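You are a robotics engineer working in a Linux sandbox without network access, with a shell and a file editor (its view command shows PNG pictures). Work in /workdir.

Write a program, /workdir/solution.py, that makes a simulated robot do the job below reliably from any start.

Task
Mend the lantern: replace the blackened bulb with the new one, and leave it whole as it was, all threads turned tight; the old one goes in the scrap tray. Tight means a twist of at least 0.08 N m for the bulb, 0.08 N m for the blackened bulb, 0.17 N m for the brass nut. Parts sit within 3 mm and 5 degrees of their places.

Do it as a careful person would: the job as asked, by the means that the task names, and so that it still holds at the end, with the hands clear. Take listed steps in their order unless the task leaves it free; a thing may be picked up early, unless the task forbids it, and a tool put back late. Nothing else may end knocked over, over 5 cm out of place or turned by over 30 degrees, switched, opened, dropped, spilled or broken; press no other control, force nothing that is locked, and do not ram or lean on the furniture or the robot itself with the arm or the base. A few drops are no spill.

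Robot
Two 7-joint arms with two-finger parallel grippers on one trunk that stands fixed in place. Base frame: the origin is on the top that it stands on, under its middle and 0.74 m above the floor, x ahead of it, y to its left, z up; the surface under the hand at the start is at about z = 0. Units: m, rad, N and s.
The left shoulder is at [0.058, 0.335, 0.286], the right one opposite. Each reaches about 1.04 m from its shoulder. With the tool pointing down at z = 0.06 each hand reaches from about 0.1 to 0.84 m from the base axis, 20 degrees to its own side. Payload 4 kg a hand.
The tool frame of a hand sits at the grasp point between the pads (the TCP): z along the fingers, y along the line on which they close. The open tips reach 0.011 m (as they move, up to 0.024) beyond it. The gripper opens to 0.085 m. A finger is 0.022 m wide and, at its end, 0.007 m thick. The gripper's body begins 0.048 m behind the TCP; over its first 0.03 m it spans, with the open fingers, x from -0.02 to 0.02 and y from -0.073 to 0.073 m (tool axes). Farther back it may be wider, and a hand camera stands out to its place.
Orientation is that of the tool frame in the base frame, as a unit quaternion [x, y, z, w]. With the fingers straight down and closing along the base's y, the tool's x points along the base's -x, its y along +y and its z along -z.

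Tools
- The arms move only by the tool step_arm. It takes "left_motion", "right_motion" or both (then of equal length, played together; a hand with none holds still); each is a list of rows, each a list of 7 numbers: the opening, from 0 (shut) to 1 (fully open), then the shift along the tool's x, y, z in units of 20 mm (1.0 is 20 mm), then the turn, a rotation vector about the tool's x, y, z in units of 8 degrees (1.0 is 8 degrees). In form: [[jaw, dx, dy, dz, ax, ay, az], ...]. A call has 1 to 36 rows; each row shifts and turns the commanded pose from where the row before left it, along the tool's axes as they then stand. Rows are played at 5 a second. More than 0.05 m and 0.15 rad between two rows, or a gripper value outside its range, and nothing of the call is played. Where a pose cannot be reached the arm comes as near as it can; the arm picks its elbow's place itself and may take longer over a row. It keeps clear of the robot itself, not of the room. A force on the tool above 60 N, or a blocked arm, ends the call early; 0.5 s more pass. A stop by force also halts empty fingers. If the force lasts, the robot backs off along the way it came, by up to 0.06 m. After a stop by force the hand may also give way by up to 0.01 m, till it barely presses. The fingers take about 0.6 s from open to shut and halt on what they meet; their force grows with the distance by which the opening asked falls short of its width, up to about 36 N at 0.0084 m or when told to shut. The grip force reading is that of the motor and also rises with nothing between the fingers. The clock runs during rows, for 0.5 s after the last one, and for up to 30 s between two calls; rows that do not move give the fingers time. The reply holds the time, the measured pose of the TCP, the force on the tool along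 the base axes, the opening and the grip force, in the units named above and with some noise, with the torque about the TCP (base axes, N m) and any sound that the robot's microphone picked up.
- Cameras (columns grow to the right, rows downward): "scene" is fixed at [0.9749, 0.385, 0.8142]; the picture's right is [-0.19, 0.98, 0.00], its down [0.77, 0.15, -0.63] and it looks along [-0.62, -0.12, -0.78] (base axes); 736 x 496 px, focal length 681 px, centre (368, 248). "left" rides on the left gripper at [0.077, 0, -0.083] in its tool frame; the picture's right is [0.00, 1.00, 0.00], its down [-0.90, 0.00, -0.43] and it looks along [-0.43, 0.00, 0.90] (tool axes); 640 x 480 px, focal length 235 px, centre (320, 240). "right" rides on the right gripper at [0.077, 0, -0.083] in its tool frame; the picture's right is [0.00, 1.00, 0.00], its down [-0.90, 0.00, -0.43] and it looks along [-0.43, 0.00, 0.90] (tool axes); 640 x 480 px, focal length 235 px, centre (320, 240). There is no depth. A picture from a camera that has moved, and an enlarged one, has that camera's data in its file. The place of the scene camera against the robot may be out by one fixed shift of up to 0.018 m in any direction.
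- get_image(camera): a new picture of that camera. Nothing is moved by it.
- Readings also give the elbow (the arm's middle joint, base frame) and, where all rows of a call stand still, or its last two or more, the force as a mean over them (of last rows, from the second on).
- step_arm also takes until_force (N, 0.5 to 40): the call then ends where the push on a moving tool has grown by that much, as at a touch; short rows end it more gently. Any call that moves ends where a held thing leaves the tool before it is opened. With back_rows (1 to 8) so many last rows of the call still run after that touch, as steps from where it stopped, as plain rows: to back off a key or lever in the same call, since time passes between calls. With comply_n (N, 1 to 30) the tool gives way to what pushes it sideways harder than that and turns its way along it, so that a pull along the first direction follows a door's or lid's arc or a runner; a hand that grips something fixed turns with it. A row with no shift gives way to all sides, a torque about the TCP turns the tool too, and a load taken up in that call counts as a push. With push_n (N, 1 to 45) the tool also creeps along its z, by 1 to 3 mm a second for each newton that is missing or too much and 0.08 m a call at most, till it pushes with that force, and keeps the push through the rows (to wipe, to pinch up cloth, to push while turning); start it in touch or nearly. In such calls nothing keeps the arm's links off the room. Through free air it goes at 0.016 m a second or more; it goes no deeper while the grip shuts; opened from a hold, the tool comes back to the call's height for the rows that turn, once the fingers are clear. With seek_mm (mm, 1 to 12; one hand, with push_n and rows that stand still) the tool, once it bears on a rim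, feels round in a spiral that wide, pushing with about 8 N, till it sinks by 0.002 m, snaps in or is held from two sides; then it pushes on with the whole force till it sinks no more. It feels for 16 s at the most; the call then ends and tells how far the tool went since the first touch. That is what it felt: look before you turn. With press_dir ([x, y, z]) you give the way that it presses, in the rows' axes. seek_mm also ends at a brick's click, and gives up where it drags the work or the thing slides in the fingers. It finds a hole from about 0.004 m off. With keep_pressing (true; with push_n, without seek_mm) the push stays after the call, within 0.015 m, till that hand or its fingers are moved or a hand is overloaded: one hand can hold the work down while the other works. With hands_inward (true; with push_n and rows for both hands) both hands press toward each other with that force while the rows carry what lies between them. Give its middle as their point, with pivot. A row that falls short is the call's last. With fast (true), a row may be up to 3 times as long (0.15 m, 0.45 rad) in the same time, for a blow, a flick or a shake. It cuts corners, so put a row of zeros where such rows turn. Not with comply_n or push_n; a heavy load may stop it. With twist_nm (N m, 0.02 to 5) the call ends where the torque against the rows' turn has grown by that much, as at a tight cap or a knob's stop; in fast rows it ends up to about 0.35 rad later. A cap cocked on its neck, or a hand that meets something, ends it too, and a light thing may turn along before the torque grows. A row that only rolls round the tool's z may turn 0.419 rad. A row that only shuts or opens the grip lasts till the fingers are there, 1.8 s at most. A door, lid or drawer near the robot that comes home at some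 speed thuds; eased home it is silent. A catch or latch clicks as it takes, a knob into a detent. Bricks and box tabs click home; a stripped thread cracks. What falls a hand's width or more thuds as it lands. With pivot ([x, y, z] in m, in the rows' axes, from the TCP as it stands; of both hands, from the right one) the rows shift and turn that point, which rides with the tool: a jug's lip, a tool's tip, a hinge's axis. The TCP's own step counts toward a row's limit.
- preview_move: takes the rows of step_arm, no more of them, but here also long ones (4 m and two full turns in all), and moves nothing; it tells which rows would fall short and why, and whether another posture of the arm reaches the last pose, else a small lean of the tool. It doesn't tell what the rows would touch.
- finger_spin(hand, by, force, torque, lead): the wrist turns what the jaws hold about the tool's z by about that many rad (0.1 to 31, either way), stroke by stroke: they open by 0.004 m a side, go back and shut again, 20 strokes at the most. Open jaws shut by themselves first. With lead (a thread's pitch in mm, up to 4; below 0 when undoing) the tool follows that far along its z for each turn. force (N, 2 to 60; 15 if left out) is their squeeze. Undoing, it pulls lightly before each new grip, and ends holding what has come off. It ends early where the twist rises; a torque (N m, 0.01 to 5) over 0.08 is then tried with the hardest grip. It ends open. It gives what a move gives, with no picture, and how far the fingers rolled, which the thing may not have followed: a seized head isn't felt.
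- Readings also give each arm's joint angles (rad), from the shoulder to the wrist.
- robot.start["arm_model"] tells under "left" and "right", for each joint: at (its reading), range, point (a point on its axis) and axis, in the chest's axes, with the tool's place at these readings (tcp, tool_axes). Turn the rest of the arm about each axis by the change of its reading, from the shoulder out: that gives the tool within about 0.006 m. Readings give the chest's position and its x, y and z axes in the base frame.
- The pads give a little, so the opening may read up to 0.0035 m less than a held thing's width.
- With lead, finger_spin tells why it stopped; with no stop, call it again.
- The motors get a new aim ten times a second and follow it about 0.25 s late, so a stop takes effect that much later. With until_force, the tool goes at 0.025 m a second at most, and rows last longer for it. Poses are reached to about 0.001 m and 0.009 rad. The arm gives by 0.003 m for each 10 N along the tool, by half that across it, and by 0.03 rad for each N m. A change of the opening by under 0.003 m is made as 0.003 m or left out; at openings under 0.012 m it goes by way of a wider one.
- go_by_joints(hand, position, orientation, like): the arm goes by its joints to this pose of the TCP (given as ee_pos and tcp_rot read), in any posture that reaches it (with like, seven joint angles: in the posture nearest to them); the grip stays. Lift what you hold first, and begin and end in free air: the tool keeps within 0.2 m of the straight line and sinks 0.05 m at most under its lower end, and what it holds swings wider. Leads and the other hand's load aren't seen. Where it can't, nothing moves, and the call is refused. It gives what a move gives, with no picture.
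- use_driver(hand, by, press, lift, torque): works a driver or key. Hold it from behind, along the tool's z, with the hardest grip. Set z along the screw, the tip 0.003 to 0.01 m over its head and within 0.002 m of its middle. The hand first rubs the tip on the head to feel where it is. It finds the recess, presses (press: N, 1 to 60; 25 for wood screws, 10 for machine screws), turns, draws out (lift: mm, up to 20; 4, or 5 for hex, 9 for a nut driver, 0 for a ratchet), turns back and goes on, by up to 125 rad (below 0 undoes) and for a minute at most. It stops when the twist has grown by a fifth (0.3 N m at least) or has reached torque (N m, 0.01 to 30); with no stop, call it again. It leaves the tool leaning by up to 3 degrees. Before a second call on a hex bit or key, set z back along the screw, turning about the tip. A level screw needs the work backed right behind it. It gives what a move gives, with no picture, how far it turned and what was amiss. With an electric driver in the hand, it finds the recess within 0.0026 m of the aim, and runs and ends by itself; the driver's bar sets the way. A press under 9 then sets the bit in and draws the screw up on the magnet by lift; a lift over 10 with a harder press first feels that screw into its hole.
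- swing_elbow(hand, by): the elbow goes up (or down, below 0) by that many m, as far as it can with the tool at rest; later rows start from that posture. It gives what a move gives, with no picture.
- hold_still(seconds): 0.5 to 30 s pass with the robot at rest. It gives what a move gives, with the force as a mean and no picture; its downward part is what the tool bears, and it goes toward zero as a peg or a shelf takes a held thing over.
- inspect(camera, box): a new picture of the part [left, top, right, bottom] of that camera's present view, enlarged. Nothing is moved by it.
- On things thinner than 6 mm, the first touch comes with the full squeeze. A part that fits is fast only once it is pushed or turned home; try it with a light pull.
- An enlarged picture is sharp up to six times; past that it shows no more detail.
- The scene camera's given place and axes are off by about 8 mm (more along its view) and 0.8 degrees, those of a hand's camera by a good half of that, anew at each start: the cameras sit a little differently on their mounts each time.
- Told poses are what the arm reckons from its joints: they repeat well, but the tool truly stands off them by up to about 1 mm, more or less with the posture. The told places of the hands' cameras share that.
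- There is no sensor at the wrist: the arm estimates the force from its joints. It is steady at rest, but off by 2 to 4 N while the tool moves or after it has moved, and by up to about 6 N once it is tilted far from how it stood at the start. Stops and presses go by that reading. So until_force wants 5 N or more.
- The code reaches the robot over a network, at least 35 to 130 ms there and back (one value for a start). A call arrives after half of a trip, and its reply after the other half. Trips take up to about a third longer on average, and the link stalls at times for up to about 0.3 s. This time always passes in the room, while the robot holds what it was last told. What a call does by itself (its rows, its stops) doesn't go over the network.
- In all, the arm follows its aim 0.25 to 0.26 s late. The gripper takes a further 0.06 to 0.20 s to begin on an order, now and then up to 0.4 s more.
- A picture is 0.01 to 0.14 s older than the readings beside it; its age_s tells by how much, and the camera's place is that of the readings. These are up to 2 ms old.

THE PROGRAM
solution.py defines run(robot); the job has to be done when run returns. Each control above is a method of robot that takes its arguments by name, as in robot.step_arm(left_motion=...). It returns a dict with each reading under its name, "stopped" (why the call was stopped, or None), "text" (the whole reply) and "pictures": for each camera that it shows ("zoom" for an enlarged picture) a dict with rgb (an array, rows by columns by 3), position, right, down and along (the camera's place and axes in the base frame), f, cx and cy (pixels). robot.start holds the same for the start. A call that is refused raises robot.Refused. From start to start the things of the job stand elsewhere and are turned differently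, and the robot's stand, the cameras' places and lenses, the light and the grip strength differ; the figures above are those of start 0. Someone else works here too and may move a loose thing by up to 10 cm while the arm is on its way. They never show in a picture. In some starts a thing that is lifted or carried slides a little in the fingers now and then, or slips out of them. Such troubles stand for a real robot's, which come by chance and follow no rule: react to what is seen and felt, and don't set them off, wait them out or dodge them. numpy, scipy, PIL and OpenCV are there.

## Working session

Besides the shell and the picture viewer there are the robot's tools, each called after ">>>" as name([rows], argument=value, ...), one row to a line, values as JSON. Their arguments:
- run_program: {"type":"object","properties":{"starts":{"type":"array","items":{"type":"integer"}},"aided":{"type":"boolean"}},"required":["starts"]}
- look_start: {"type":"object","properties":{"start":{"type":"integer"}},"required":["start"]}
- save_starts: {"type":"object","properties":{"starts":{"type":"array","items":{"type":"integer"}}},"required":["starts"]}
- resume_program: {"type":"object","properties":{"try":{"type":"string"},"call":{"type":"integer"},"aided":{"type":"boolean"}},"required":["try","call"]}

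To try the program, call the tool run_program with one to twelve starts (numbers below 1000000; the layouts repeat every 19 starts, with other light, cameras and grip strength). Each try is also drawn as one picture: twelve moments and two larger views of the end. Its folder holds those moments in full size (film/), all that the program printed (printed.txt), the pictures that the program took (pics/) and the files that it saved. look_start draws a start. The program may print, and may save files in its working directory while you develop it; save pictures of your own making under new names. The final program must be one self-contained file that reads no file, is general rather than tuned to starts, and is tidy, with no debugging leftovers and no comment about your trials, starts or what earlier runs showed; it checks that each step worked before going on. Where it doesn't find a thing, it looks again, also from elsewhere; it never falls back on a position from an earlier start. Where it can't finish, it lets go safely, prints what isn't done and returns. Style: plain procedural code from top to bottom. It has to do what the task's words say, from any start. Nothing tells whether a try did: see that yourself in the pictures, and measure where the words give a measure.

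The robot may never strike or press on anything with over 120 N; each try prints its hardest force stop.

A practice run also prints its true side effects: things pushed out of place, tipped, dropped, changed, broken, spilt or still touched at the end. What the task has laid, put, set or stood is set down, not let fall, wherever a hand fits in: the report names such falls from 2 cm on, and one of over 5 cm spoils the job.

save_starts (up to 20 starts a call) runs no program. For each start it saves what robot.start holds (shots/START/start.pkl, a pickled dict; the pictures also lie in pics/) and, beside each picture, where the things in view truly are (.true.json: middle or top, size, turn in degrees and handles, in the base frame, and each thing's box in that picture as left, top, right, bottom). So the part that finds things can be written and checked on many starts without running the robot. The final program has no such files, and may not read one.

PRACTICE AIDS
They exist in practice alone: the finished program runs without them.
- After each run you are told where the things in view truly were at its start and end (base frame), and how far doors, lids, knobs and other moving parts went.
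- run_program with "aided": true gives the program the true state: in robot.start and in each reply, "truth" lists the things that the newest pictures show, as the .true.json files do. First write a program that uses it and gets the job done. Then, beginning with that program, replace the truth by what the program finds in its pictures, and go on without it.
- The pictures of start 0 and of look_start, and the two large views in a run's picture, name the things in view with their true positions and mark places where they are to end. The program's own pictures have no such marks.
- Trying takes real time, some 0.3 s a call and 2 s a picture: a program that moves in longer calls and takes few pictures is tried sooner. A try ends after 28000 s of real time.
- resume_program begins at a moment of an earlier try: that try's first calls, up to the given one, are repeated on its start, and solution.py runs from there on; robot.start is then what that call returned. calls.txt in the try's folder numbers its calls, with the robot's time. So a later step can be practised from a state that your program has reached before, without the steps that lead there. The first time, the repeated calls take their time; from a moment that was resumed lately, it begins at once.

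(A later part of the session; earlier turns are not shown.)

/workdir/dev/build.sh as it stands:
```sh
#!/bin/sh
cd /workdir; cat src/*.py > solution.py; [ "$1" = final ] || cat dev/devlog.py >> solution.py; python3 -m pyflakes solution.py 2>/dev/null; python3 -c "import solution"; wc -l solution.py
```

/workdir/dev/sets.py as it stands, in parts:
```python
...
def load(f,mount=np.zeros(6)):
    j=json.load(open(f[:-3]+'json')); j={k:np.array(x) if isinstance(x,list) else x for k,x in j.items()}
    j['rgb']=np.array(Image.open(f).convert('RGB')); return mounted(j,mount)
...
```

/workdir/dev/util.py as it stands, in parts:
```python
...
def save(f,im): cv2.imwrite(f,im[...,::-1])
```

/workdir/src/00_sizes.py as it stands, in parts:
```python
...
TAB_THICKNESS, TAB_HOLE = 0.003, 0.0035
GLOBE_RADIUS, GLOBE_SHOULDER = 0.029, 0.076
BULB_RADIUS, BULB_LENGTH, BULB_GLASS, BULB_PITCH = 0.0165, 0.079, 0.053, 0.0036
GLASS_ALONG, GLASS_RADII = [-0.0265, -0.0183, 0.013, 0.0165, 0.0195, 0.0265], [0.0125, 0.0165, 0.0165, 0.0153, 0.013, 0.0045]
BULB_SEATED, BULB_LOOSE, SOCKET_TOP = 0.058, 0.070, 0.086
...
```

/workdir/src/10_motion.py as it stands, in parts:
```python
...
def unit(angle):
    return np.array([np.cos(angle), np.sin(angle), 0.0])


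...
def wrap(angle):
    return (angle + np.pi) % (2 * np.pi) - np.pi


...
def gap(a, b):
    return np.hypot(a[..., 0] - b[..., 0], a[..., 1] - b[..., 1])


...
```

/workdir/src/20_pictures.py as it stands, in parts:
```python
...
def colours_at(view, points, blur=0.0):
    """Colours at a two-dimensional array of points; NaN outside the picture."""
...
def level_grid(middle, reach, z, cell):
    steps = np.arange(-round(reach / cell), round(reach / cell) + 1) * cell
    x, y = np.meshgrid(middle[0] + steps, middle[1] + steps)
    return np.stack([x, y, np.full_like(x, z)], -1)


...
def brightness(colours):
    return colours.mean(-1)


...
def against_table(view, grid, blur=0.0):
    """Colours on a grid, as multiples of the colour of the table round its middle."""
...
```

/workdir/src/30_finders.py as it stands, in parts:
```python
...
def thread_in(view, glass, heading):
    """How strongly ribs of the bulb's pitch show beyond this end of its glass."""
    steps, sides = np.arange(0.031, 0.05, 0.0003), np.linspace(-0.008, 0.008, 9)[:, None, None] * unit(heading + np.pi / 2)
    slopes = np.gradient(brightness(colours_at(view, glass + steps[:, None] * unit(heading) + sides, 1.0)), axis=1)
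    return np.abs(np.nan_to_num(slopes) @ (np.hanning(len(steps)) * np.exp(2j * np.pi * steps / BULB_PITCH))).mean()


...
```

```bash
cd /workdir; cat src/20_pictures.py src/30_finders.py
```

```text
# ---------------------------------------------------------------- pictures

def mounted(picture, mount):
    """A picture with its camera's place and axes, corrected by a shift and a turn of the mount."""
    axes = np.column_stack([picture["right"], picture["down"], picture["along"]])
    return dict(picture, place=picture["position"] + axes @ mount[:3], axes=axes @ turned(mount[3:]))


def project(view, points):
    local = (np.asarray(points) - view["place"]) @ view["axes"]
    return view["f"] * local[..., :2] / np.maximum(local[..., 2:], 1e-4) + [view["cx"], view["cy"]]


def hand_camera(hand):
    """The hand's camera as it stands now, without a new picture."""
    start = state["robot"].start
    first, (place, axes) = mounted(start["pictures"][hand], state["mount"][hand]), pose(hand)
    since = axes @ Rotation.from_quat(start[f"{hand}_tcp_rot"]).as_matrix().T
    return dict(first, place=place + since @ (first["place"] - start[f"{hand}_ee_pos"]), axes=since @ first["axes"])


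def look(hand, middle=None, reach=None):
    """A new picture from the hand, enlarged to what lies within reach of middle."""
    if middle is None:
        return mounted(command("get_image", camera=hand)["pictures"][hand], state["mount"][hand])
    camera = hand_camera(hand)
    size = np.array(camera["rgb"].shape[1::-1])
    pixels = project(camera, circle(middle, reach))
    half = size * np.clip((np.ptp(pixels, axis=0) / size).max(), 1 / 6, 1) / 2
    centre = np.clip((pixels.min(0) + pixels.max(0)) / 2, half, size - half)
    box = [int(round(x)) for x in (*(centre - half), *(centre + half))]
    return mounted(command("inspect", camera=hand, box=box)["pictures"]["zoom"], state["mount"][hand])


def colours_at(view, points, blur=0.0):
    """Colours at a two-dimensional array of points; NaN outside the picture."""
    image = view["rgb"].astype(np.float32)
    if blur:
        image = cv2.GaussianBlur(image, (0, 0), blur)
    pixels = np.clip(project(view, points) - 0.5, -9, 9999).astype(np.float32)
    return cv2.remap(image, pixels[..., 0], pixels[..., 1], cv2.INTER_LINEAR, borderValue=(np.nan,) * 3)


def level_grid(middle, reach, z, cell):
    steps = np.arange(-round(reach / cell), round(reach / cell) + 1) * cell
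    x, y = np.meshgrid(middle[0] + steps, middle[1] + steps)
    return np.stack([x, y, np.full_like(x, z)], -1)


def share(values, kernel):
    """For each cell, the mean of the values under the kernel."""
    return cv2.filter2D(values.astype(np.float32), -1, kernel / kernel.sum(), borderType=cv2.BORDER_CONSTANT)


def peaks(score, grid, least, apart, most):
    score, found = np.nan_to_num(score), []
    while len(found) < most and score.max() > least:
        found.append(grid.reshape(-1, 3)[score.argmax()])
        score[gap(grid, found[-1]) < apart] = -np.inf
    return found


def patches(mask, grid, least):
    """The points of each connected patch of at least this area, the largest first."""
    labels, _ = ndimage.label(mask)
    areas = np.bincount(labels.ravel())[1:] * gap(grid[0, 0], grid[0, 1]) ** 2
    return [grid[labels == i + 1] for i in np.argsort(-areas) if areas[i] > least]


def brightness(colours):
    return colours.mean(-1)


def yellowness(colours):
    return colours[..., :2].mean(-1) - colours[..., 2]


def warmth(colours):
    return (colours[..., 0] - colours[..., 2]) / (brightness(colours) + 1e-3)


def is_brass(colours):
    red, green, blue = np.moveaxis(colours, -1, 0)
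    return (blue < 0.62 * green) & (green > 0.62 * red) & (yellowness(colours) > 35)


def is_red(colours):
    return (colours[..., 0] > 1.7 * colours[..., 1]) & (colours[..., 0] > 0.25)


def against_table(view, grid, blur=0.0):
    """Colours on a grid, as multiples of the colour of the table round its middle."""
    colours = colours_at(view, grid, blur)
    near = colours[(gap(grid, grid.mean((0, 1))) < 0.35) & (np.abs(warmth(colours)) < 0.25)]
    if len(near) == 0:
        return colours * np.nan
    return colours / np.median(near[brightness(near) > 0.6 * np.percentile(brightness(near), 85)], axis=0)


def fit_circle(view, middle, radius, feature, leeway, rays=72):
    """Fit a level circle at whose edge the feature falls: its middle, its radius and the share of the edge seen."""
    ways = circle(np.zeros(3), 1.0, rays)
    fit = np.array([middle[0], middle[1], radius])
    for span in (leeway, leeway / 2, leeway / 3):
        start = at_height(fit, middle[2])
        radii = fit[2] + np.linspace(-1.3, 1.3, 105) * span
        levels = feature(colours_at(view, start + radii[None, :, None] * ways[:, None], 1.0))
        fall = np.nan_to_num(-ndimage.gaussian_filter1d(levels, 0.00012 / (radii[1] - radii[0]), order=1))[:, 12:-12]
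        sharp = fall.max(1) > max(1e-6, 0.3 * np.percentile(fall.max(1), 70))
        if sharp.sum() < rays / 4:
            return middle, radius, 0.0
        edge = (start + radii[12:-12][fall.argmax(1), None] * ways)[sharp]

        def misses(x):
            return np.append(gap(edge, x) - x[2], 0.3 * (x[2] - radius))

        for scale in (span / 3, 0.0002):
            fit = least_squares(misses, fit, loss="cauchy", f_scale=scale, x_scale=0.001).x
    return at_height(fit, middle[2]), fit[2], np.sum(np.abs(misses(fit)[:-1]) < 0.0005) / rays


# ---------------------------------------------------------------- finding things in a picture

def dishes_in(views, middle, reach):
    """Places where these views together show a dark round dish with brass on it, the likeliest first."""
    cell = 0.005
    grid, score = level_grid(middle, reach, DISH_TOP, cell), 0.0
    rim = disc(0.112, cell) - disc(0.05, cell, 0.112)
    around = disc(0.17, cell) - disc(0.135, cell, 0.17)
    for view in views:
        colours = colours_at(view, grid)
        dark = brightness(colours) < 0.62 * np.percentile(brightness(view["rgb"]), 70)
        brass = share(is_brass(colours), disc(0.085, cell)) > 0.003
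        score += np.maximum(0, share(dark, rim) - share(dark, around) + 0.2 * brass)
    return peaks(score, grid, 0.3, 0.1, 3)


def nuts_in(view, middle, reach):
    """Middle and radius of each nut's top face as it shows at the level of middle, the nearest first."""
    cell = 0.001
    grid = level_grid(middle, reach + 0.02, middle[2], cell)
    colours = colours_at(view, grid, 0.7)
    brass = is_brass(colours)
    if not brass.any():
        return []
    face = np.where(brass, np.minimum(1, yellowness(colours) / np.percentile(yellowness(colours)[brass], 40)), 0)
    score = share(face, disc(0.012, cell) - disc(0.004, cell, 0.012)) - share(face, disc(0.02, cell) - disc(0.014, cell, 0.02))
    fits = [fit_circle(view, place, NUT_RADIUS, yellowness, 0.003) for place in peaks(score, grid, 0.4, 0.02, 4)]
    return sorted(((place, radius) for place, radius, seen in fits
                   if seen > 0.5 and abs(radius / NUT_RADIUS - 1) < 0.2 and gap(place, middle) < reach),
                  key=lambda fit: gap(fit[0], middle))


def solve_mount(sightings, nuts):
    """The camera's mount and the nuts' places that best explain where the nuts were sighted, and the misfit."""
    def misses(x):
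        tops = [at_height(x[6 + 2 * i:], NUT_TOP) for i in (0, 1)]
        errors = [(project(mounted(picture, x[:6]), tops[i]) - pixel) / picture["f"]
                  * np.linalg.norm(tops[i] - picture["position"]) / 0.0004 for picture, i, pixel in sightings]
        return np.concatenate(errors + [x[:3] / 0.004, x[3:6] / 0.006, [(gap(*tops) - 2 * STUD_RADIUS) / 0.0002]])

    x = least_squares(misses, np.r_[np.zeros(6), nuts[0][:2], nuts[1][:2]], loss="soft_l1", f_scale=2, x_scale=0.001).x
    return x[:6], [at_height(x[6:], NUT_TOP), at_height(x[8:], NUT_TOP)], np.median(np.abs(misses(x))) * 0.0004


def bare_table_in(view, grid):
    colours = against_table(view, grid, 1.0)
    level = brightness(colours)
    smooth = np.hypot(*np.gradient(level)) < 0.035
    return smooth & (level > 0.75) & (level < 1.4) & (np.abs(warmth(colours)) < 0.06) & (gap(grid, view["place"]) < 0.42)


def wooden_things_in(view, middle, reach):
    """Patches that show wood both at the table's level and at the height of the bulb's block."""
    grid = level_grid(middle, reach, 0.0, 0.002)
    wood = gap(grid, view["place"]) < 0.45
    for z in (0.002, BLOCK_TOP - 0.004):
        colours = against_table(view, grid + z * UP)
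        wood &= (warmth(colours) > 0.3) & ~is_red(colours)
    return patches(cv2.morphologyEx(wood.astype(np.uint8), cv2.MORPH_OPEN, np.ones((5, 5))), grid, 0.001)


def tray_in(view, middle, reach):
    """The corners of the red tray's rim, if all of it shows."""
    grid = level_grid(middle, reach, TRAY_TOP, 0.002)
    for patch in patches(is_red(against_table(view, grid)), grid, 0.012):
        frame = cv2.minAreaRect(patch[:, :2].astype(np.float32))
        if np.abs(np.sort(frame[1]) - [0.12, 0.16]).max() < 0.02:
            return np.array([at_height(corner, TRAY_TOP) for corner in cv2.boxPoints(frame)], float)
    return None


def holds_bulb(view, tray):
    """Whether something as large as a bulb hides the red floor of the tray with these corners."""
    steps = np.linspace(0.1, 0.9, 60)[:, None]
    colours = colours_at(view, tray[0] + steps[:, None] * (tray[1] - tray[0]) + steps * (tray[3] - tray[0]))
    return np.mean(colours[..., 0] < 1.4 * colours[..., 1]) > 0.05


def leaflet_in(views, lantern):
    """The leaning leaflet as a flight of slabs, from the edge that it stands on."""
    grid = level_grid(lantern, 0.45, 0.0, 0.003)
    paper = np.zeros(grid.shape[:2], np.uint8)
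    for view in views:
        colours = against_table(view, grid, 0.7)
        tint = np.nan_to_num(warmth(colours))
        seen = (tint > 0.05) & (tint < 0.2) & (brightness(colours) > 0.9) & (gap(grid, lantern) < 0.45)
        paper |= cv2.morphologyEx(seen.astype(np.uint8), cv2.MORPH_OPEN, np.ones((3, 3)))
    for patch in patches(cv2.morphologyEx(paper, cv2.MORPH_CLOSE, np.ones((7, 7))), grid, 0.01)[:1]:
        hull = cv2.approxPolyDP(cv2.convexHull(patch[:, :2].astype(np.float32)), 0.006, True)[:, 0]
        corners = [at_height(corner, 0.0) for corner in hull]
        edges = [(a, b) for a, b in zip(corners, corners[1:] + corners[:1]) if np.cross(b - a, lantern - a)[2] < 0]
        if edges:
            a, b = max(edges, key=lambda edge: gap(*edge))
            along = (b - a) / gap(a, b)
            spare, back = max(0.01, LEAFLET_LENGTH - gap(a, b)), np.cross(UP, along)
            return [([end + depth * back for end in (a - spare * along, b + spare * along)
                      for depth in (step * LEAFLET_RUN / 20, LEAFLET_DEPTH)], (step + 1) * LEAFLET_TOP / 20)
                    for step in range(20)]
    return []


def white_things_in(view, middle, reach):
    """Places where something white and as small as the bulb's glass lies, the likeliest first."""
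    cell = 0.002
    grid = level_grid(middle, reach + 0.05, BULB_RADIUS, cell)
    white = np.nan_to_num(against_table(view, grid).min(-1), nan=1.0)
    score = share(white, disc(0.011, cell)) - np.maximum(1, share(np.maximum(white, 1), disc(0.046, cell) - disc(0.036, cell, 0.046)))
    return peaks(score * (gap(grid, middle) < reach), grid, 0.08, 0.05, 4)


def thread_in(view, glass, heading):
    """How strongly ribs of the bulb's pitch show beyond this end of its glass."""
    steps, sides = np.arange(0.031, 0.05, 0.0003), np.linspace(-0.008, 0.008, 9)[:, None, None] * unit(heading + np.pi / 2)
    slopes = np.gradient(brightness(colours_at(view, glass + steps[:, None] * unit(heading) + sides, 1.0)), axis=1)
    return np.abs(np.nan_to_num(slopes) @ (np.hanning(len(steps)) * np.exp(2j * np.pi * steps / BULB_PITCH))).mean()


def bulb_in(view, middle):
    """The middle of the lying bulb's glass, by the best fit of its outline, and the heading from its base to its tip."""
    cell = 0.0005
    grid, local = level_grid(middle, 0.055, middle[2], cell), level_grid(np.zeros(3), 0.032, 0.0, cell)
    slopes = np.gradient(np.nan_to_num(brightness(against_table(view, grid, 1.0)), nan=1.0))
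    edges = slopes / np.maximum(np.hypot(*slopes), 0.05)
    fits = []
    for heading in np.radians(np.arange(0, 360, 2)):
        radii = np.interp(local @ unit(heading), GLASS_ALONG, GLASS_RADII, left=0, right=0)
        outline = np.gradient(ndimage.gaussian_filter(1.0 * (np.abs(local @ unit(heading + np.pi / 2)) < radii), 0.8))
        score = sum(cv2.filter2D(edge, -1, part) for edge, part in zip(edges, outline)) / np.hypot(*outline).sum()
        score *= gap(grid, middle) < 0.022
        fits.append((score.max(), grid.reshape(-1, 3)[score.argmax()], heading))
    fits.sort(key=lambda fit: -fit[0])
    for score, glass, heading in fits[:30]:
        if score > 0.35 and thread_in(view, glass, heading + np.pi) > 3 * thread_in(view, glass, heading):
            return glass, heading
    return None


def cage_in(view, middle, reach):
    """The middle of the cage's foot, at the level of middle, and the heading of its tabs."""
    cell = 0.0015
    grid = level_grid(middle, reach + 0.095, middle[2], cell)
    dark = brightness(against_table(view, grid)) < 0.6
    local = level_grid(np.zeros(3), 0.095, 0.0, cell)
    ring = share(dark, disc(0.044, cell, 0.095) - disc(0.037, cell, 0.095))
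    best, found = 0.95, None
    for heading in np.radians(np.arange(0, 180, 4)):
        along, across = np.abs(local @ unit(heading)), np.abs(local @ unit(heading + np.pi / 2))
        tabs = (along > 0.045) & (along < 0.077) & (across < 0.009)
        beside = (along > 0.056) & (along < 0.09) & (across < 0.026) & ((across > 0.014) | (along > 0.082))
        score = (0.5 * ring + share(dark, 1.0 * tabs) - share(dark, 1.0 * beside)) * (gap(grid, middle) < reach)
        if score.max() > best:
            best, found = score.max(), (grid.reshape(-1, 3)[score.argmax()], heading)
    return found


def tab_holes_in(view, middle, heading):
    """The holes of both tabs, seen against the table; their known distance gives their height."""
    holes = []
    for guess in (middle + side * STUD_RADIUS * unit(heading) for side in (1, -1)):
        grid = level_grid(guess, 0.009, middle[2], 0.0002)
        level = np.nan_to_num(brightness(colours_at(view, grid, 1.0)))
        near = level[gap(grid, guess) < 0.006]
        light = level > (np.percentile(near, 25) + np.percentile(near, 93)) / 2
        spots = [patch.mean(0) for patch in patches(light, grid, 0.000012) if np.ptp(patch, axis=0).max() < 2.6 * TAB_HOLE]
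        if not spots:
            return None
        holes.append(min(spots, key=lambda spot: gap(spot, guess)))
    return [view["place"] + (hole - view["place"]) * 2 * STUD_RADIUS / gap(*holes) for hole in holes]


def cage_wires():
    """Points on the cage's rings, bars, tabs and knob, from the middle of its foot; x runs along the tabs."""
    rings = [circle(z * UP, 0.0395, 12) for z in (0.0015, 0.034, 0.073)]
    bars = [circle(z * UP, radius, 8)[1::2] for radius, z in ((0.04, 0.017), (0.04, 0.054), (0.04, 0.085), (0.026, 0.098))]
    tabs = [(x, y, 0.0015) for x in (-0.075, -0.055, 0.055, 0.075) for y in (-0.008, 0.008)]
    return np.vstack([*rings, *bars, tabs, circle(0.11 * UP, 0.009, 4), circle(0.125 * UP, 0.009, 4)])


def distances_from_dark(view, lantern):
    """How many pixels each one lies from something dark that is neither the hand nor the dish."""
    light = (view["rgb"].max(-1) > 0.55 * np.percentile(brightness(view["rgb"]), 75)).astype(np.uint8)
    light[round(view["cy"] + 0.14 * view["f"]):] = 1
    rim = project(view, circle(at_height(lantern, DISH_TOP), DISH_RADIUS + 0.01))
    return ndimage.distance_transform_edt(cv2.fillConvexPoly(light, np.clip(rim, -9999, 9999).astype(np.int32), 1))


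def fallen_cage_in(views, middle, reach, lantern):
    """Foot, axes and misfit of the cage however it lies: its wires show dark in all views but one, and the air inside does not."""
    def poses_of(guesses):
        axes = (Rotation.from_rotvec(guesses[:, 3:] * [1, 1, 0]) * Rotation.from_rotvec(guesses[:, 3:] * UP)).as_matrix()
        feet = guesses[:, :3] - 0.06 * axes[:, :, 2]
        feet[:, 2] = np.abs(guesses[:, 2]) - (axes[:, 2] @ wires.T).min(1)
        return feet, axes

    def misfits(guesses):
        feet, axes = poses_of(guesses)
        points = feet[:, None] + np.vstack([wires, air]) @ axes.transpose(0, 2, 1)
        far = np.array([ndimage.map_coordinates(distance, project(view, points).T[::-1] - 0.5, order=1, cval=99)
                        * (view["place"][2] - points.T[2]) / view["f"] for view, distance in zip(views, distances)])
        off_wires = np.sort(np.minimum(far[:, :len(wires)], 0.025).mean(1), axis=0)[:-1].mean(0)
        return off_wires + 0.3 * np.maximum(0.003 - far[:, len(wires):].max(0), 0).mean(0)

    wires, air = cage_wires(), np.vstack([circle(z * UP, 0.02, 6) for z in (0.02, 0.054)])
    distances = [distances_from_dark(view, lantern) for view in views]
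    chance = np.random.default_rng(0)
    guesses = [*middle[:2], 0.015, 0, 0, 0] + [reach, reach, 0.015, 2.0, 2.0, np.pi / 2] * chance.uniform(-1, 1, (20000, 6))
    guesses = guesses[np.argsort(misfits(guesses))[:300]]
    scores = misfits(guesses)
    for step in np.geomspace(1.0, 0.02, 300):
        tries = guesses + step * chance.normal(size=guesses.shape) * [0.01, 0.01, 0.005, 0.25, 0.25, 0.4]
        new = misfits(tries)
        guesses, scores = np.where((new < scores)[:, None], tries, guesses), np.minimum(new, scores)
    feet, axes = poses_of(guesses)
    return feet[scores.argmin()], axes[scores.argmin()], scores.min()


def globes_in(view, middle, reach):
    """Middles of faint round outlines as wide as the globe, at the level of middle, the likeliest first."""
    cell = 0.001
    grid = level_grid(middle, reach + 0.035, middle[2], cell)
    level = ndimage.gaussian_filter(np.nan_to_num(brightness(against_table(view, grid, 1.0)), nan=1.0), 0.8)
    slopes = np.gradient(level)
    rim = disc(GLOBE_RADIUS + 0.001, cell) - disc(GLOBE_RADIUS - 0.001, cell, GLOBE_RADIUS + 0.001)
    outward = (np.indices(rim.shape) - len(rim) // 2) * cell / GLOBE_RADIUS
    score = sum(cv2.filter2D(slope / np.maximum(np.hypot(*slopes), 0.008), -1, way * rim / rim.sum())
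                for slope, way in zip(slopes, outward))
    return peaks(score * (gap(grid, middle) < reach), grid, 0.25, 0.03, 3)
```

```bash
cd /workdir; ls runs/053_start212/ runs/053_start212/pics | tail -60 | tr '\n' ' '; echo; ls runs/053_start209/pics | grep png | tail -60 | tr '\n' ' '; cat dev/mont.py; cat dev/sets.py | head -40; ls dev
```

```text
196_zoom.json 196_zoom.png 218_zoom.json 218_zoom.png 226_zoom.json 226_zoom.png 327_right.json 327_right.png 336_right.json 336_right.png 340_zoom.json 340_zoom.png 343_zoom.json 343_zoom.png 347_zoom.json 347_zoom.png 413_zoom.json 413_zoom.png 418_zoom.json 418_zoom.png 422_zoom.json 422_zoom.png 434_zoom.json 434_zoom.png 438_zoom.json 438_zoom.png 442_zoom.json 442_zoom.png 463_zoom.json 463_zoom.png 468_zoom.json 468_zoom.png 477_zoom.json 477_zoom.png 495_zoom.json 495_zoom.png 506_zoom.json 506_zoom.png 511_zoom.json 511_zoom.png 512_zoom.json 512_zoom.png 516_zoom.json 516_zoom.png 520_zoom.json 520_zoom.png 521_zoom.json 521_zoom.png 525_zoom.json 525_zoom.png 529_zoom.json 529_zoom.png 530_zoom.json 530_zoom.png 534_zoom.json 534_zoom.png 538_zoom.json 538_zoom.png 539_zoom.json 539_zoom.png 
018_zoom.png 022_zoom.png 025_zoom.png 029_zoom.png 032_zoom.png 035_zoom.png 039_left.png 043_left.png 046_left.png 053_zoom.png 056_zoom.png 061_zoom.png 083_zoom.png 093_zoom.png 110_zoom.png 119_zoom.png 125_zoom.png 129_zoom.png 134_zoom.png 153_zoom.png 162_zoom.png 184_zoom.png 192_zoom.png 279_left.png 288_left.png 292_zoom.png 297_zoom.png 361_zoom.png 365_zoom.png 369_zoom.png 382_zoom.png 386_zoom.png 389_zoom.png 392_zoom.png 395_zoom.png 398_zoom.png 401_zoom.png 404_zoom.png 407_zoom.png 411_zoom.png 414_zoom.png 417_zoom.png 420_zoom.png 423_zoom.png 426_zoom.png 429_zoom.png 432_zoom.png 435_zoom.png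 438_zoom.png 441_zoom.png 444_zoom.png 447_zoom.png 469_zoom.png 473_zoom.png 476_zoom.png 479_zoom.png 482_zoom.png 485_zoom.png 489_zoom.png 495_zoom.png import sys
from PIL import Image, ImageDraw
out,cols,w=sys.argv[1],int(sys.argv[2]),int(sys.argv[3]); fs=sys.argv[4:]
ims=[]
for f in fs:
    im=Image.open(f).convert('RGB'); im=im.resize((w,int(im.height*w/im.width)),Image.LANCZOS); ImageDraw.Draw(im).text((3,3),'/'.join(f.split('/')[-3:]).replace('/pics/',' ')[-40:],fill=(255,255,0)); ims.append(im)
h=max(i.height for i in ims)
M=Image.new('RGB',(cols*w,h*((len(ims)+cols-1)//cols)))
for i,im in enumerate(ims): M.paste(im,(i%cols*w,i//cols*h))
M.save(out)
import sys; sys.path.insert(0,'/workdir')
import pickle,glob,json,os,numpy as np,cv2
from PIL import Image
from solution import *
np.set_printoptions(precision=4,suppress=True,linewidth=200)
def load(f,mount=np.zeros(6)):
    j=json.load(open(f[:-3]+'json')); j={k:np.array(x) if isinstance(x,list) else x for k,x in j.items()}
    j['rgb']=np.array(Image.open(f).convert('RGB')); return mounted(j,mount)
def draw(view,P,col,im=None):
    im=view['rgb'].copy() if im is None else im
    for q in project(view,P):
        if abs(q).max()<3000: cv2.circle(im,(int(q[0]),int(q[1])),1,col,-1)
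    return im
def true_of(start,name):
    for f in glob.glob('/workdir/shots/%d/pics/*.true.json'%(start%19)):
        for t in json.load(open(f))['things']:
            if t['name']==name and 'centre' in t: return t
def num(f): return int(os.path.basename(f).split('_')[0])
def starts():
    seen={}
    for f in sorted(glob.glob('/workdir/runs/*/pics/000_scene.png'))+sorted(glob.glob('/workdir/shots/*/pics/000_scene.png')):
        d=f.split('/')[3]; seen.setdefault(int(d.split('start')[-1]),os.path.dirname(f))
    return sorted(seen.items())
def surveys():
    seen={}
    for d in sorted(glob.glob('/workdir/runs/*')):
        st=sorted(glob.glob(d+'/state_*take_off_nut.pkl'))
        if not st or not os.path.exists(d+'/state_000_prepare.pkl'): continue
        S=pickle.load(open(st[0],'rb')); h=S['main']
        pics=sorted(glob.glob(d+'/pics/*.png'),key=num); kinds=[os.path.basename(p)[:-4].split('_')[1] for p in pics]
        z=[i for i,k in enumerate(kinds) if k=='zoom']
        if not z: continue
        i=z[0]
        while i<len(kinds) and not (kinds[i]==h and kinds[i+1]==h and kinds[i+2]==h): i+=1
        j=i
        while kinds[j]==h: j+=1
        seen[int(d.split('start')[-1])]=(d,S,pics[i:j])
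    return sorted(seen.items())
build.sh
bulbs.py
devlog.py
ed.py
first.py
kin.py
last.sh
lib0.py
lib1.py
lib2.py
mont.py
moves.py
nutland.py
off.py
probe.sh
probe_head.py
resume.py
sets.py
sh2.sh
show.sh
slides.py
stance.py
t1.py
tight.py
util.py
```

```bash
cd /workdir; P=runs/053_start212/pics; python3 dev/mont.py /tmp/a.png 3 520 $P/495_zoom.png $P/506_zoom.png $P/511_zoom.png $P/516_zoom.png $P/520_zoom.png $P/525_zoom.png; P=runs/053_start209/pics; python3 dev/mont.py /tmp/b.png 3 520 $P/365_zoom.png $P/386_zoom.png $P/389_zoom.png $P/392_zoom.png $P/395_zoom.png $P/411_zoom.png
```

```text
(no output)
```

View /tmp/a.png

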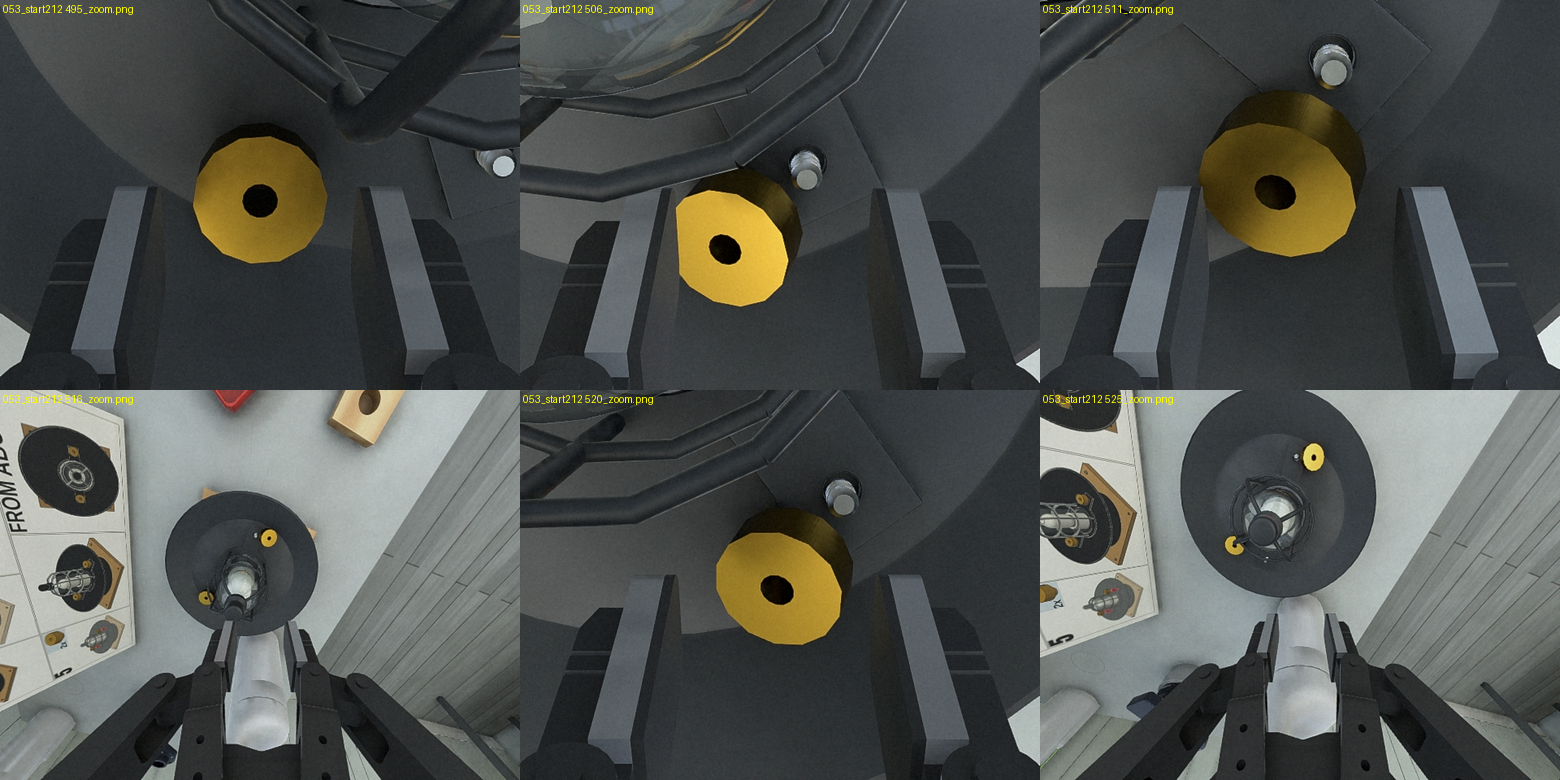

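View /tmp/b.png

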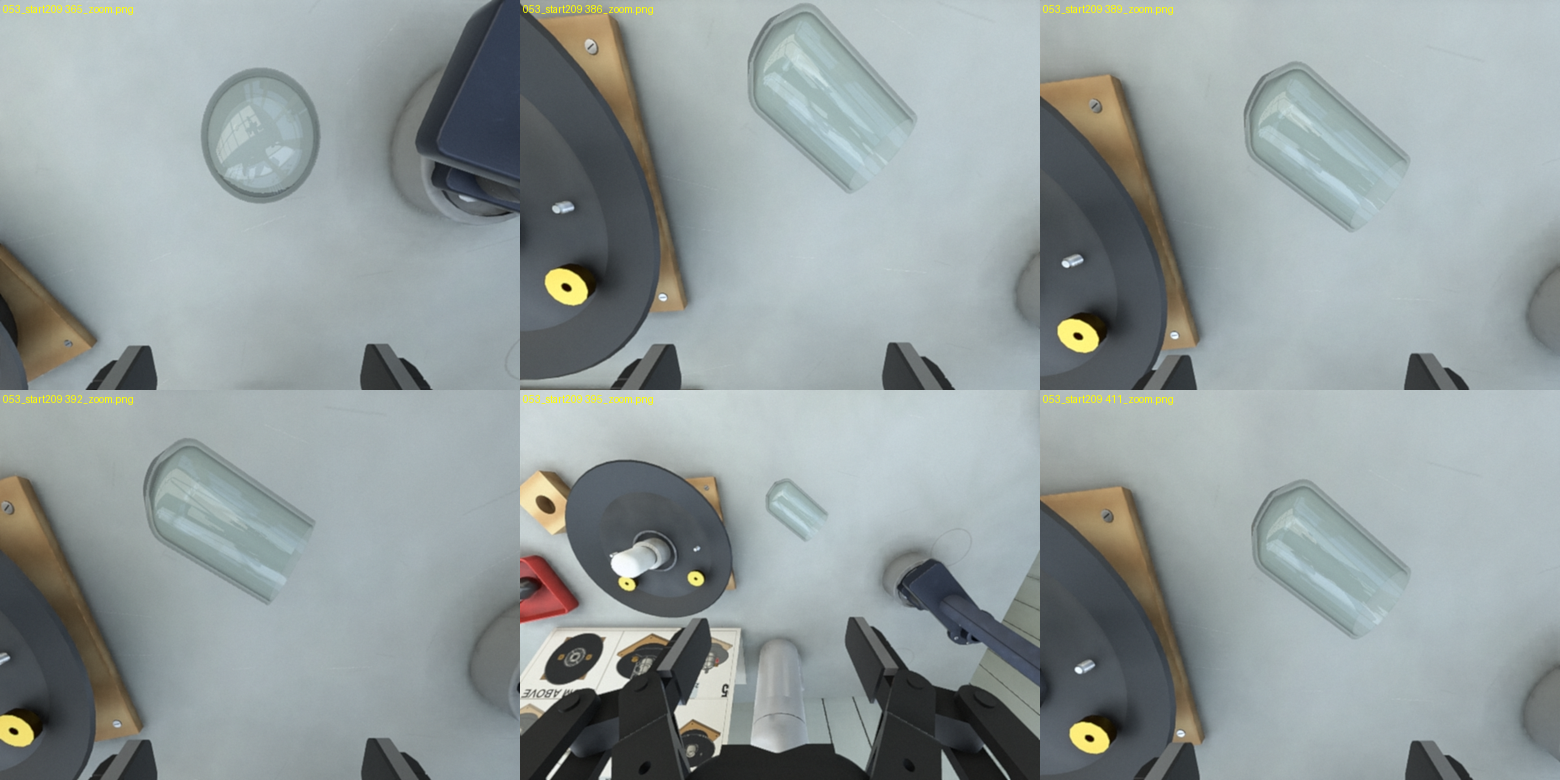

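```bash
cd /workdir; dev/build.sh final; cat > /tmp/g1.py <<'E'
import sys; sys.path.insert(0,'/workdir/dev')
from sets import *
S=pickle.load(open('runs/053_start209/state_334_put_back_globe.pkl','rb')); m=S['mount']['left']
ims=[]
for n in (386,389,392,395,411,473):
    v=load('runs/053_start209/pics/%d_zoom.png'%n,m)
    g=level_grid(np.array([0.263,0.058,0]),0.065,0.029,0.00025)
    im=np.nan_to_num(colours_at(v,g)).astype(np.uint8).copy()
    for k in range(0,521,40): im[k,::8]=(255,0,0); im[::8,k]=(255,0,0)
    ims.append(im); print(n,v['place'])
Image.fromarray(np.vstack([np.hstack(ims[:3]),np.hstack(ims[3:])])).save('/tmp/a.png')
E
python3 /tmp/g1.py; cat dev/nutland.py | head -30; cat dev/ed.py; ls shots/0 shots/0/pics; python3 -c "
import json;print([t for t in json.load(open('/workdir/shots/0/pics/000_scene.true.json'))['things'] if 'globe' in t['name'] or 'nut' in t['name']])"
```

```text
1751 solution.py
386 [0.265  0.0947 0.2361]
389 [0.2682 0.0716 0.2371]
392 [0.2384 0.0569 0.2366]
395 [0.2983 0.0582 0.3564]
411 [0.279  0.0631 0.2373]
473 [0.1067 0.2749 0.2549]
import sys,re,glob
for d in sorted(sum([glob.glob('runs/%s_start*'%r) for r in sys.argv[1:]],[])):
    try: L=open(d+'/log.txt').read().split('\n')
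    except: continue
    out=[];step='';nut={}; forces=[]
    for l in L:
        if l.startswith('##'): step=l.split()[1]; out.append('|') if step=='put_back_nut' else None
        for m in re.finditer(r'\{(nut\d) \[\s*(-?\d+)\s+(-?\d+)\s+(-?\d+)\] y-?\d+ t\d+ hand\[([^\]]*)\]',l): last=(int(m[4]),float(m[5].split()[2]))
        m=re.match(r'\d+ (\S+) [lr] t\d+ (\S+) (\S+) (\S+) .* w([\d.]+)/(\d+)',l)
        if not m: continue
        if 'grip_nut' in m[1]: forces.append(int(m[6]))
        if step=='put_back_nut' and m[1].startswith('feel_down<land'): out.append('%s:%d/%.1f'%(m[4],*last))
    print(d[5:],forces,' '.join(out)[:200])
def sub(p,a,b):
    p='/workdir/src/'+p; s=open(p).read(); assert s.count(a)==1,(p,a[:60],s.count(a)); open(p,'w').write(s.replace(a,b))
def fn(p,name,new):
    import re
    p='/workdir/src/'+p; s=open(p).read()
    m=re.search(r'^def %s\(.*?(?=^(def |# -----)|\Z)'%name,s,re.S|re.M); assert m,name
    new=new.strip('\n'); open(p,'w').write(s[:m.start()]+(new+'\n\n\n' if new else '')+s[m.end():])
shots/0:
pics
start.pkl

shots/0/pics:
000_left.json
000_left.png
000_left.true.json
000_right.json
000_right.png
000_right.true.json
000_scene.json
000_scene.png
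000_scene.true.json
[{'name': 'glass globe', 'centre': [0.389, 0.247, 0.103], 'size': [0.058, 0.058, 0.094], 'yaw': 45.0, 'tilt': 0, 'foot_top_z': [0.056, 0.15], 'box': [327, 212, 371, 277]}, {'name': 'brass nut', 'centre': [0.342, 0.201, 0.067], 'size': [0.025, 0.024, 0.016], 'yaw': 45.0, 'tilt': 0, 'foot_top_z': [0.059, 0.075], 'box': [317, 219, 334, 236]}, {'name': 'brass nut', 'centre': [0.436, 0.294, 0.067], 'size': [0.025, 0.024, 0.016], 'yaw': 45.0, 'tilt': 0, 'foot_top_z': [0.059, 0.075], 'box': [367, 279, 385, 298]}]
```

View /tmp/a.png

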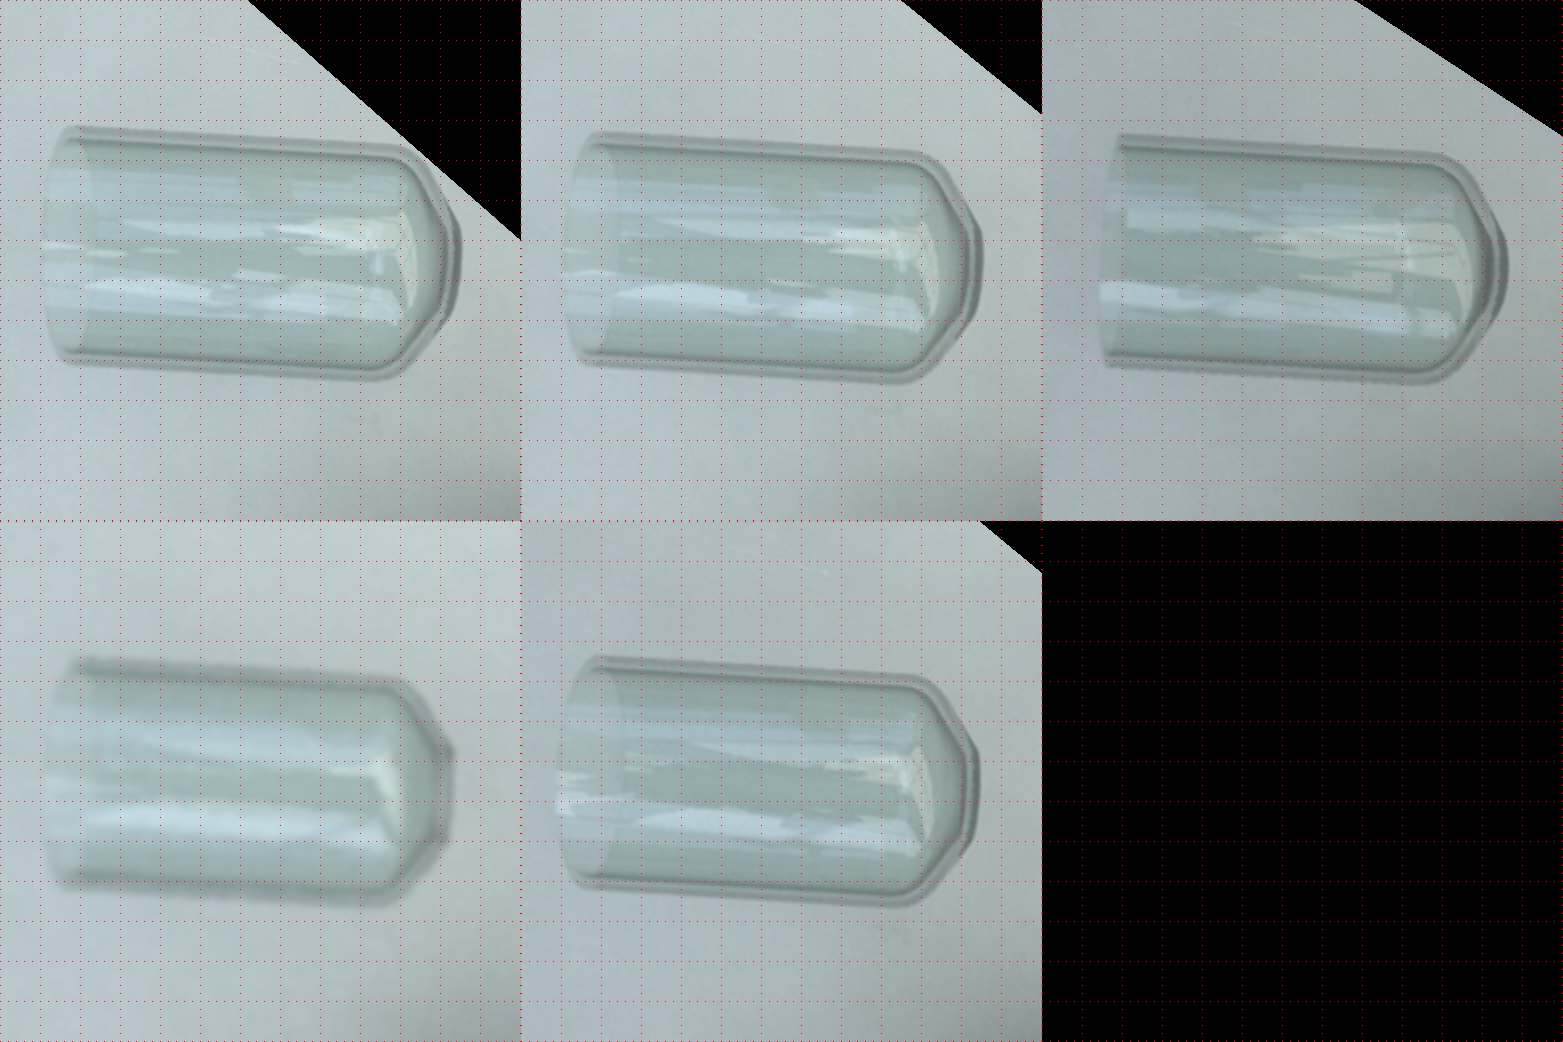

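```bash
cd /workdir; cp -r src old/src_053; python3 - <<'E'
import sys; sys.path.insert(0,'dev'); from ed import *
sub('00_sizes.py',"GLOBE_RADIUS, GLOBE_SHOULDER = 0.029, 0.076\n","GLOBE_RADIUS, GLOBE_SHOULDER = 0.029, 0.076\nGLOBE_ALONG, GLOBE_RADII = [-0.047, 0.032, 0.037, 0.046, 0.049], [0.029, 0.029, 0.0255, 0.012, 0.004]\n")
fn('30_finders.py','bulb_in','''
def outlines_in(view, middle, reach, cell, along, radii, slope):
    """Score, middle and heading of the best fits of a lying round thing, whose edge has this slope of brightness per cell."""
    grid, local = level_grid(middle, reach + max(along) + 0.006, middle[2], cell), level_grid(np.zeros(3), max(along) + 0.01, 0.0, cell)
    slopes = np.gradient(np.nan_to_num(brightness(against_table(view, grid, 1.0)), nan=1.0))
    edges = np.sign(slope) * np.array(slopes) / np.maximum(np.hypot(*slopes), abs(slope))
    fits = []
    for heading in np.radians(np.arange(0, 360, 2)):
        width = np.interp(local @ unit(heading), along, radii, left=0, right=0)
        outline = np.gradient(ndimage.gaussian_filter(1.0 * (np.abs(local @ unit(heading + np.pi / 2)) < width), 0.8))
        score = sum(cv2.filter2D(edge, -1, part) for edge, part in zip(edges, outline)) / np.hypot(*outline).sum()
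        score *= gap(grid, middle) < reach
        fits.append((score.max(), grid.reshape(-1, 3)[score.argmax()], heading))
    return sorted(fits, key=lambda fit: -fit[0])


def bulb_in(view, middle):
    """The middle of the lying bulb's glass and the heading from its base to its tip."""
    for score, glass, heading in outlines_in(view, middle, 0.022, 0.0005, GLASS_ALONG, GLASS_RADII, 0.05)[:30]:
        if score > 0.35 and thread_in(view, glass, heading + np.pi) > 3 * thread_in(view, glass, heading):
            return glass, heading
    return None
''')
E
dev/build.sh final; cat > /tmp/g2.py <<'E'
import sys,time; sys.path.insert(0,'/workdir/dev')
from sets import *
S=pickle.load(open('runs/053_start209/state_334_put_back_globe.pkl','rb')); m=S['mount']['left']
c=np.array([0.263,0.058,0.029])
for slope in (-0.008,-0.015,-0.03):
  for n,reach,cell in ((386,.03,.001),(389,.03,.001),(392,.03,.001),(411,.03,.001),(395,.2,.002),(469,.2,.002),(365,.2,.002),(361,.2,.002)):
    v=load('runs/053_start209/pics/%d_zoom.png'%n,m); t=time.time()
    f=outlines_in(v,c+[0.005,0.005,0],reach,cell,GLOBE_ALONG,GLOBE_RADII,slope)
    o=[x for x in f if abs(wrap(x[2]-f[0][2]))>0.8][0]
    print(slope,n,'%.2f'%f[0][0],f[0][1],'%.0f'%np.degrees(f[0][2]),'| other %.2f'%o[0],o[1],'%.0f'%np.degrees(o[2]),'%.1fs'%(time.time()-t))
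E
python3 /tmp/g2.py
```

```text
1755 solution.py
-0.008 386 0.72 [0.266 0.056 0.029] 4 | other 0.51 [0.243 0.055 0.029] 184 0.9s
-0.008 389 0.80 [0.266 0.058 0.029] 4 | other 0.56 [0.243 0.056 0.029] 184 1.0s
-0.008 392 0.74 [0.266 0.058 0.029] 4 | other 0.59 [0.252 0.057 0.029] 184 1.0s
-0.008 411 0.77 [0.266 0.059 0.029] 2 | other 0.57 [0.246 0.057 0.029] 182 1.0s
-0.008 395 0.82 [0.264 0.059 0.029] 4 | other 0.64 [0.078 0.001 0.029] 88 1.1s
-0.008 469 0.13 [0.146 0.221 0.029] 240 | other 0.12 [0.146 0.221 0.029] 60 1.2s
-0.008 365 0.65 [0.262 0.161 0.029] 312 | other 0.61 [0.278 0.239 0.029] 48 1.1s
-0.008 361 0.69 [0.146 0.047 0.029] 40 | other 0.60 [0.146 0.049 0.029] 226 1.2s
-0.015 386 0.68 [0.266 0.056 0.029] 4 | other 0.48 [0.244 0.055 0.029] 184 1.2s
-0.015 389 0.75 [0.266 0.058 0.029] 4 | other 0.52 [0.251 0.057 0.029] 184 0.9s
-0.015 392 0.72 [0.266 0.058 0.029] 4 | other 0.56 [0.252 0.057 0.029] 184 1.0s
-0.015 411 0.73 [0.265 0.058 0.029] 4 | other 0.54 [0.246 0.057 0.029] 184 1.0s
-0.015 395 0.81 [0.264 0.059 0.029] 4 | other 0.60 [0.262 0.059 0.029] 184 1.1s
-0.015 469 0.14 [0.146 0.221 0.029] 240 | other 0.12 [0.146 0.221 0.029] 60 1.1s
-0.015 365 0.60 [0.278 0.239 0.029] 48 | other 0.59 [0.276 0.231 0.029] 214 1.1s
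-0.015 361 0.65 [0.144 0.045 0.029] 40 | other 0.54 [0.146 0.045 0.029] 214 1.1s
-0.03 386 0.62 [0.266 0.057 0.029] 2 | other 0.44 [0.249 0.055 0.029] 184 0.9s
-0.03 389 0.68 [0.266 0.058 0.029] 4 | other 0.49 [0.25  0.057 0.029] 184 1.0s
-0.03 392 0.66 [0.266 0.058 0.029] 4 | other 0.51 [0.251 0.057 0.029] 184 1.0s
-0.03 411 0.67 [0.265 0.059 0.029] 4 | other 0.49 [0.246 0.057 0.029] 184 1.0s
-0.03 395 0.77 [0.264 0.059 0.029] 4 | other 0.56 [0.262 0.059 0.029] 184 1.2s
-0.03 469 0.14 [0.146 0.221 0.029] 240 | other 0.13 [0.146 0.221 0.029] 60 1.2s
-0.03 365 0.56 [0.28  0.239 0.029] 46 | other 0.53 [0.278 0.235 0.029] 218 1.1s
-0.03 361 0.59 [0.144 0.045 0.029] 40 | other 0.48 [0.146 0.045 0.029] 214 1.1s
```

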